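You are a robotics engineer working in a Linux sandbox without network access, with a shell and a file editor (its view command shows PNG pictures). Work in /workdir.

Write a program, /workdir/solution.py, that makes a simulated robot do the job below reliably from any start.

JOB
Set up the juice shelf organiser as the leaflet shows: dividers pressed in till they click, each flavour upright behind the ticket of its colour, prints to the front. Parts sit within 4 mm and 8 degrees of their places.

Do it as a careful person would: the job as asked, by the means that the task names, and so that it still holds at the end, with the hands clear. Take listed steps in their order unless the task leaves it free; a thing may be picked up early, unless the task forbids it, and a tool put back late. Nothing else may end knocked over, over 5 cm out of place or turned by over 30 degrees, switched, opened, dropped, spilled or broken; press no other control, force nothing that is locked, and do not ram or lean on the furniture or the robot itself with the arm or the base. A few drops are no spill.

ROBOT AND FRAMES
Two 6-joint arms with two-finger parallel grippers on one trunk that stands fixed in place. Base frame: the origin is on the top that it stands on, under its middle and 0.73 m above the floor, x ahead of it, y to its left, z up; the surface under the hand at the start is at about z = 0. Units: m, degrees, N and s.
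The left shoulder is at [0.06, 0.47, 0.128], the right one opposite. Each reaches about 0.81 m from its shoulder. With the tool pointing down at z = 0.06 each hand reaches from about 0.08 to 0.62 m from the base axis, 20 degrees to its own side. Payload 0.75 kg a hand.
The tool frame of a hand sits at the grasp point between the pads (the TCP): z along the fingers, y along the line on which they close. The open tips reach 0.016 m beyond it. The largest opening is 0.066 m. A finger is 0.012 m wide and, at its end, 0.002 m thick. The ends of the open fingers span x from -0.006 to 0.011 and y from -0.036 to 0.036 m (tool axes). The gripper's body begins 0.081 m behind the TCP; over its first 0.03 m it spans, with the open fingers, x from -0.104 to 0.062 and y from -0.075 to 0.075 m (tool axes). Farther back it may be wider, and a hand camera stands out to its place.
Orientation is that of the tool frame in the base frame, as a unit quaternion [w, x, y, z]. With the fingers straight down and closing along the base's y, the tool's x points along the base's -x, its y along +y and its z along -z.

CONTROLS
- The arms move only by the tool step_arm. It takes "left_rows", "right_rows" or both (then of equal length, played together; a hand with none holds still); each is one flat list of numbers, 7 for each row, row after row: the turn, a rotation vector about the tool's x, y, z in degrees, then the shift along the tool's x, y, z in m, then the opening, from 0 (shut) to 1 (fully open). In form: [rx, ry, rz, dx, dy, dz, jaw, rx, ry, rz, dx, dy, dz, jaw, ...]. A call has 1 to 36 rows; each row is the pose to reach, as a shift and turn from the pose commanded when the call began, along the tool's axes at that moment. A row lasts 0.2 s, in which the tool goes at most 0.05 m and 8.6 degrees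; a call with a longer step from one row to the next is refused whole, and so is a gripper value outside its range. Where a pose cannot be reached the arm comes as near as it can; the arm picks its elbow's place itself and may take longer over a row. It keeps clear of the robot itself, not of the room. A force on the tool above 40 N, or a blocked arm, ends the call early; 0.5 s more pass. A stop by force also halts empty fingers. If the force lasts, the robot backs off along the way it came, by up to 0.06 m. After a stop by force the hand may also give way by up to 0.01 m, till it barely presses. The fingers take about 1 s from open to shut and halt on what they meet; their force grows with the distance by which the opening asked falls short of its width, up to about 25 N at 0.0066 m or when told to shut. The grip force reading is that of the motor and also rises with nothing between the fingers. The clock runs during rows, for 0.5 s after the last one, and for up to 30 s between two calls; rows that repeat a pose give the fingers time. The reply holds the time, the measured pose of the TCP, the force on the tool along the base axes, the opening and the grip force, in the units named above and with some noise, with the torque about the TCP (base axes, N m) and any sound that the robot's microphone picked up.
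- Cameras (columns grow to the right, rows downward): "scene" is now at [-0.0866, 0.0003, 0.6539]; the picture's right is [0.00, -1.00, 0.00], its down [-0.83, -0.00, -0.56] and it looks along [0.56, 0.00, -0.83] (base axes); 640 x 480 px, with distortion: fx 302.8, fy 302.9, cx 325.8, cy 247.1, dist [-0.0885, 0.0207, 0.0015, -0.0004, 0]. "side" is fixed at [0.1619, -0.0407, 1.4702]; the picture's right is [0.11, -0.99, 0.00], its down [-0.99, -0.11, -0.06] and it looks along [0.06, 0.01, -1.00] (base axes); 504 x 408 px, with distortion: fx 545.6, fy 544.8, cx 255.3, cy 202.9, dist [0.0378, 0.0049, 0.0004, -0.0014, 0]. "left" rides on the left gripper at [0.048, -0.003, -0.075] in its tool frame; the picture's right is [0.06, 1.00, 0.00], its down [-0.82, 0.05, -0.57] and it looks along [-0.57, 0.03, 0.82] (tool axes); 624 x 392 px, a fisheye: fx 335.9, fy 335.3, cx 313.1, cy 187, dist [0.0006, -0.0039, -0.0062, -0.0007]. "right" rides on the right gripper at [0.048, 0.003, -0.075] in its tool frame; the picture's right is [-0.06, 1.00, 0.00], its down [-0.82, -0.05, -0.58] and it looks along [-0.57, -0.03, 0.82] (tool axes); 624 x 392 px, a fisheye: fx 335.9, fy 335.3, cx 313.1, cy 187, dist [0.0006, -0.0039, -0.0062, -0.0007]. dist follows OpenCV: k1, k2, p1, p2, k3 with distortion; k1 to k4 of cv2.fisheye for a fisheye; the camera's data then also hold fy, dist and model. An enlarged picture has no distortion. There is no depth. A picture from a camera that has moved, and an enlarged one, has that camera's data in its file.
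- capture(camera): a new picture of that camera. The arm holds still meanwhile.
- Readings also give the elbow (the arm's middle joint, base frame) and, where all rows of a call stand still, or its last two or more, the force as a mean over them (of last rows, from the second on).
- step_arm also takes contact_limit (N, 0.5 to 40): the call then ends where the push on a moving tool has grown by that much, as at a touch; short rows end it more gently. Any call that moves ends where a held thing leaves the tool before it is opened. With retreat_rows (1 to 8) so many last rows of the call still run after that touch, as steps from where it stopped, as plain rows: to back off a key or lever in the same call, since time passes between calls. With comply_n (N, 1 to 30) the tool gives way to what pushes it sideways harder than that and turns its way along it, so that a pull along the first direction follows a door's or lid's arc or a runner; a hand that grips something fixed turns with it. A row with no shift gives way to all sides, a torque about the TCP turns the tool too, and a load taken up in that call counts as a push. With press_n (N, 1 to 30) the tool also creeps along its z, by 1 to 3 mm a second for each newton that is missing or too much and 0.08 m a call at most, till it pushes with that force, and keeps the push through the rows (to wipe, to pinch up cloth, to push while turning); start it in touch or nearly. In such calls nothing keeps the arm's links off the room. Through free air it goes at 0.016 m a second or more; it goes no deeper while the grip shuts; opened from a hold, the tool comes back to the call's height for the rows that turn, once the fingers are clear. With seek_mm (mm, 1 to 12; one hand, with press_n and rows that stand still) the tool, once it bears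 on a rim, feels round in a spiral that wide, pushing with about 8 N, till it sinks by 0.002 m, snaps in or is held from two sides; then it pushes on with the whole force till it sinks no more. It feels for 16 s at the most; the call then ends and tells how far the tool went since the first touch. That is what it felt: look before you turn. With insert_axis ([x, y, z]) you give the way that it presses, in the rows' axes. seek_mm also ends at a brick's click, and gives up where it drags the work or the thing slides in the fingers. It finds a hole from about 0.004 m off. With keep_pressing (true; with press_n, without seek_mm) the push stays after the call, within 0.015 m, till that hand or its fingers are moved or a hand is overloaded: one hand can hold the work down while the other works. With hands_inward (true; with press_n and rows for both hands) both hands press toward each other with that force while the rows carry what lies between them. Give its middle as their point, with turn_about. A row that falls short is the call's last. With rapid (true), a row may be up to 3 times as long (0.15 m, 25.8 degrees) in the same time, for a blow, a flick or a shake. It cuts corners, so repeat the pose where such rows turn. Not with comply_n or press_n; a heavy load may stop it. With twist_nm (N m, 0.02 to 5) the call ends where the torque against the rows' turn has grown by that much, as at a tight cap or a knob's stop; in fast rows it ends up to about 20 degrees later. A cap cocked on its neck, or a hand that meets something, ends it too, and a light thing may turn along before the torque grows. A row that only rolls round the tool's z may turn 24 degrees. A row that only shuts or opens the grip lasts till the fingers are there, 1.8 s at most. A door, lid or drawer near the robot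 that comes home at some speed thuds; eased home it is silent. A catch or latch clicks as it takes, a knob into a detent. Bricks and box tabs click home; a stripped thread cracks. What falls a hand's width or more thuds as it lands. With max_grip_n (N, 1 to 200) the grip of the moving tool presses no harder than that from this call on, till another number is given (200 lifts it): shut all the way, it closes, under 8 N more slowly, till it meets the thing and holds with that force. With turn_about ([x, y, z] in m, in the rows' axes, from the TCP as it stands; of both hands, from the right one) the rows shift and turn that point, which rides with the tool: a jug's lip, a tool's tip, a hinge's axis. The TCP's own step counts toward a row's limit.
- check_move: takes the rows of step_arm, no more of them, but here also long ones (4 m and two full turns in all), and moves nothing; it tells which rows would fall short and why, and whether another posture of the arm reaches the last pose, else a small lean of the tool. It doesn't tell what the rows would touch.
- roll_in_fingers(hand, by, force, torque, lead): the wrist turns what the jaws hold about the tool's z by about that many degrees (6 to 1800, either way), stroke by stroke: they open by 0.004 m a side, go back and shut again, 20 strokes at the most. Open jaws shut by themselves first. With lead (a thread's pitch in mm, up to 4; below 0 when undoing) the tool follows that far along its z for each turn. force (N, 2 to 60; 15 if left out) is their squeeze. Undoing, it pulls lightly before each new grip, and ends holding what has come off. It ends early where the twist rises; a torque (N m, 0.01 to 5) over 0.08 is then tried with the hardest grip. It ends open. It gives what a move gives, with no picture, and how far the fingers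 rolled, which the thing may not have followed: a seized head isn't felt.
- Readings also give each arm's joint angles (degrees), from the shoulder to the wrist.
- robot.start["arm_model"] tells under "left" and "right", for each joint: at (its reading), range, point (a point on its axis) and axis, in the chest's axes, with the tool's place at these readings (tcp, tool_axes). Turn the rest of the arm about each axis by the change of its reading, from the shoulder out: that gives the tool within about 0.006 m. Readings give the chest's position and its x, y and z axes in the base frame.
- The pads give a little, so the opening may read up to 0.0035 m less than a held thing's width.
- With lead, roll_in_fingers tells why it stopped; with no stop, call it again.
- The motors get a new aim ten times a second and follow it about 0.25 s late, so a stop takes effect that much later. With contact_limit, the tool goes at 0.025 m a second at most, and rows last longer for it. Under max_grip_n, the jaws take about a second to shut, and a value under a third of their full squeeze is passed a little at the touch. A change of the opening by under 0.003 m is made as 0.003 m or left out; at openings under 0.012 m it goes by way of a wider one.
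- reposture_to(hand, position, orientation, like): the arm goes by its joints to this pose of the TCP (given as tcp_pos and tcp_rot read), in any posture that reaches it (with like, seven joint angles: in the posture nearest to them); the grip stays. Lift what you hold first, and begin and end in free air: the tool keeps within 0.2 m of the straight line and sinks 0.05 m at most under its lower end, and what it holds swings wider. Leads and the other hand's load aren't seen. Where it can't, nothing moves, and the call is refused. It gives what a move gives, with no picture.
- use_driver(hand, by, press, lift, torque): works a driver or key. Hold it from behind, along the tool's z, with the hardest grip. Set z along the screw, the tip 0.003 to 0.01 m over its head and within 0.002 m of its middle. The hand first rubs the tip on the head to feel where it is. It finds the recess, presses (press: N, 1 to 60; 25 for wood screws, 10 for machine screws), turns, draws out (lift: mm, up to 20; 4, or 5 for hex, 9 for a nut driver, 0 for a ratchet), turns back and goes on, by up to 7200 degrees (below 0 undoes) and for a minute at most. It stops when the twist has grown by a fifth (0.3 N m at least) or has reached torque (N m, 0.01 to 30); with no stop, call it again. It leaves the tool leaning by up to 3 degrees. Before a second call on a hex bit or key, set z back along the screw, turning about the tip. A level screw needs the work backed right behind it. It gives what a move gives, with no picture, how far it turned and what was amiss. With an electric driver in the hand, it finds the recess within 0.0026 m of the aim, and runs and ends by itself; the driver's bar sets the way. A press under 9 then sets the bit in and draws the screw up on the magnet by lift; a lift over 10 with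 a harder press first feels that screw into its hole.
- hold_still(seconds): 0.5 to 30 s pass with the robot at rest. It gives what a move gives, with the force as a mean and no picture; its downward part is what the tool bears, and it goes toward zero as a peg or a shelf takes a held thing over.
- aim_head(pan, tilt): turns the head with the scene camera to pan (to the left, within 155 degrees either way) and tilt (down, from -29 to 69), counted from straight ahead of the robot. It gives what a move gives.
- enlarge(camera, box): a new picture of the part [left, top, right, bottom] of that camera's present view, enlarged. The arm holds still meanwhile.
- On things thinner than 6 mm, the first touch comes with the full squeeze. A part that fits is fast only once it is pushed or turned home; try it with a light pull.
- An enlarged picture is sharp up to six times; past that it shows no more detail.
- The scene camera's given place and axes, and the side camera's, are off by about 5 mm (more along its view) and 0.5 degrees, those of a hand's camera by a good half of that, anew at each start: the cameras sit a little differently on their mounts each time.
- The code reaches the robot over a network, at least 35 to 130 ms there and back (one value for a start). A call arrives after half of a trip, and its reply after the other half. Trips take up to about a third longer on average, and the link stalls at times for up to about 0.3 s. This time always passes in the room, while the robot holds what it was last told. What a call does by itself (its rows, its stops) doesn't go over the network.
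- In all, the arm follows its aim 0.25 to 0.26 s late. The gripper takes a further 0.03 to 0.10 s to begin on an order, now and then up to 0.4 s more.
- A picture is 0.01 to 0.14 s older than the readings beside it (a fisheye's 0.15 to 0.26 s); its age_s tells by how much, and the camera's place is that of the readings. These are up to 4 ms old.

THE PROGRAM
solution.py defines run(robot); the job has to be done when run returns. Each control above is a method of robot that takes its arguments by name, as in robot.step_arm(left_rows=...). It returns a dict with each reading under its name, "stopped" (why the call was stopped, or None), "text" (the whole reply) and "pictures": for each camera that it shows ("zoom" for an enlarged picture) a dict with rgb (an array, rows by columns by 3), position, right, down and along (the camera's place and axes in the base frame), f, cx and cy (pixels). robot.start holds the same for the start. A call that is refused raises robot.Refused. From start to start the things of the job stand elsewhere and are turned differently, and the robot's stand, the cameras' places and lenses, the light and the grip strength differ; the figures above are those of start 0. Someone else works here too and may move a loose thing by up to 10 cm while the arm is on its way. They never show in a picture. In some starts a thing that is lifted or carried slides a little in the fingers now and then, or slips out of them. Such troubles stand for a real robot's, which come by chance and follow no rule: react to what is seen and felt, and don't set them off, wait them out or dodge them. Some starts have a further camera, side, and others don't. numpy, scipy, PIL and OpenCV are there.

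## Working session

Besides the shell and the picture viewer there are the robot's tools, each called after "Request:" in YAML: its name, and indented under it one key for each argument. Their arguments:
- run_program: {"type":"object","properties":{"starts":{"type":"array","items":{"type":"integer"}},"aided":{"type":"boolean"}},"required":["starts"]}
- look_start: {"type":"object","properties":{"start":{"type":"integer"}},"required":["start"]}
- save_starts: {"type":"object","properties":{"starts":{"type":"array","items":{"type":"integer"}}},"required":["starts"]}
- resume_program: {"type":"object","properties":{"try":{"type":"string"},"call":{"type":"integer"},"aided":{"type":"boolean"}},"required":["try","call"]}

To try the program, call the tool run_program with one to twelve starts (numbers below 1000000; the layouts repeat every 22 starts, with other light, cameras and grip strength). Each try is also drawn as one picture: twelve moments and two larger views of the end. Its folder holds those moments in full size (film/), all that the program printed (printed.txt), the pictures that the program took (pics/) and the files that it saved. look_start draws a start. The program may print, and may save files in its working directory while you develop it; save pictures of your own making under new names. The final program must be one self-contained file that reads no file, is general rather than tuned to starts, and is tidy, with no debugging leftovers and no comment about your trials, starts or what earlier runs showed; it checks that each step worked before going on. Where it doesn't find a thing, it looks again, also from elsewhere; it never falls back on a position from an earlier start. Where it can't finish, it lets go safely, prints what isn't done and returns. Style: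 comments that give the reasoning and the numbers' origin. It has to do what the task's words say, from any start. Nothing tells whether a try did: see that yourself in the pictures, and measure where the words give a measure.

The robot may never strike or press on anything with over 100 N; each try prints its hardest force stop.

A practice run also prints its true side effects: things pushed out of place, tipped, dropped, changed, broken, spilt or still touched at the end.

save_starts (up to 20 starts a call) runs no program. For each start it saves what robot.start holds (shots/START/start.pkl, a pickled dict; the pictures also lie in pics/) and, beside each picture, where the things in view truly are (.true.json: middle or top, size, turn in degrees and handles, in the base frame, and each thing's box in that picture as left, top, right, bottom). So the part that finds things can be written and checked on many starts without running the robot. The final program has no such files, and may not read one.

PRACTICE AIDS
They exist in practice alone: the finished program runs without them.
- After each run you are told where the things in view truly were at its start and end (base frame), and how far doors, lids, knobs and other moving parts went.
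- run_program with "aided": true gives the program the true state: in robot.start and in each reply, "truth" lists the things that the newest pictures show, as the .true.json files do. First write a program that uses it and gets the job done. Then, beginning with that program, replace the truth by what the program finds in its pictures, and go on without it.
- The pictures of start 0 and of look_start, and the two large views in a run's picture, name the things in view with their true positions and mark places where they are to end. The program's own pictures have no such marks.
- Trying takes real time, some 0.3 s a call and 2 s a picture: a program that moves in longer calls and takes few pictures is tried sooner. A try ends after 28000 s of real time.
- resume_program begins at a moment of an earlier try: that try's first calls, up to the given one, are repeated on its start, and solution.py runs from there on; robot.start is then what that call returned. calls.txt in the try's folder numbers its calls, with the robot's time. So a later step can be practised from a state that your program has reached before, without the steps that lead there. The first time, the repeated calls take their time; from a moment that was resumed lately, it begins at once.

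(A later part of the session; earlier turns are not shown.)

View /workdir/v/ends.jpg

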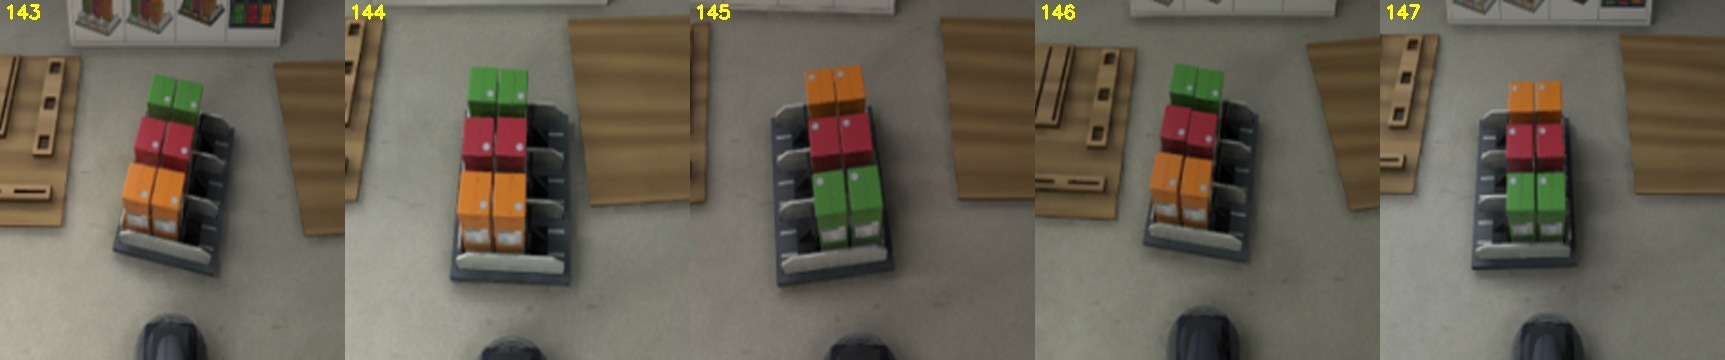

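View /workdir/runs/057_start147/film.png

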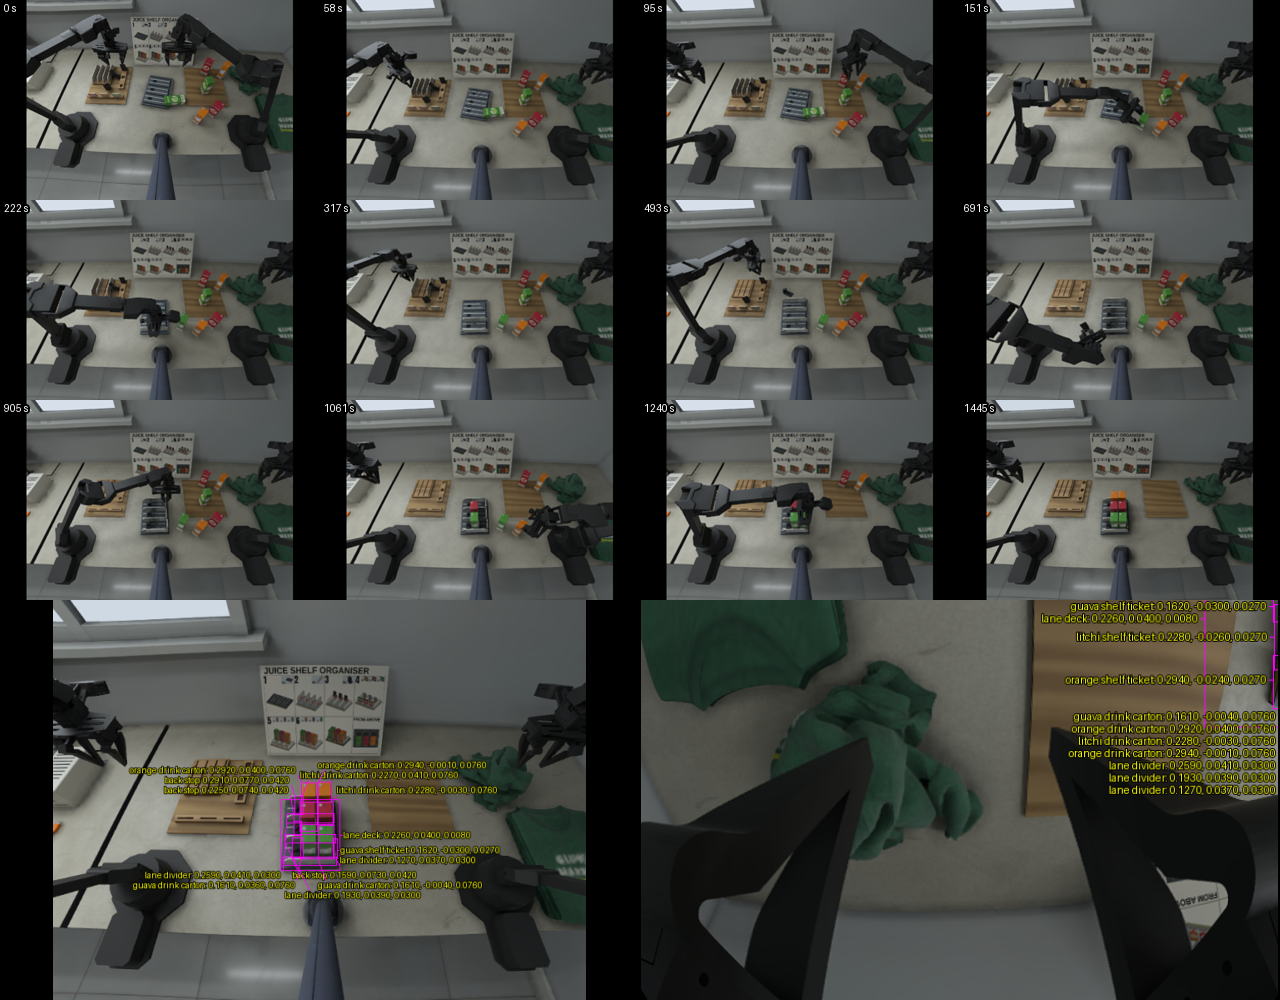

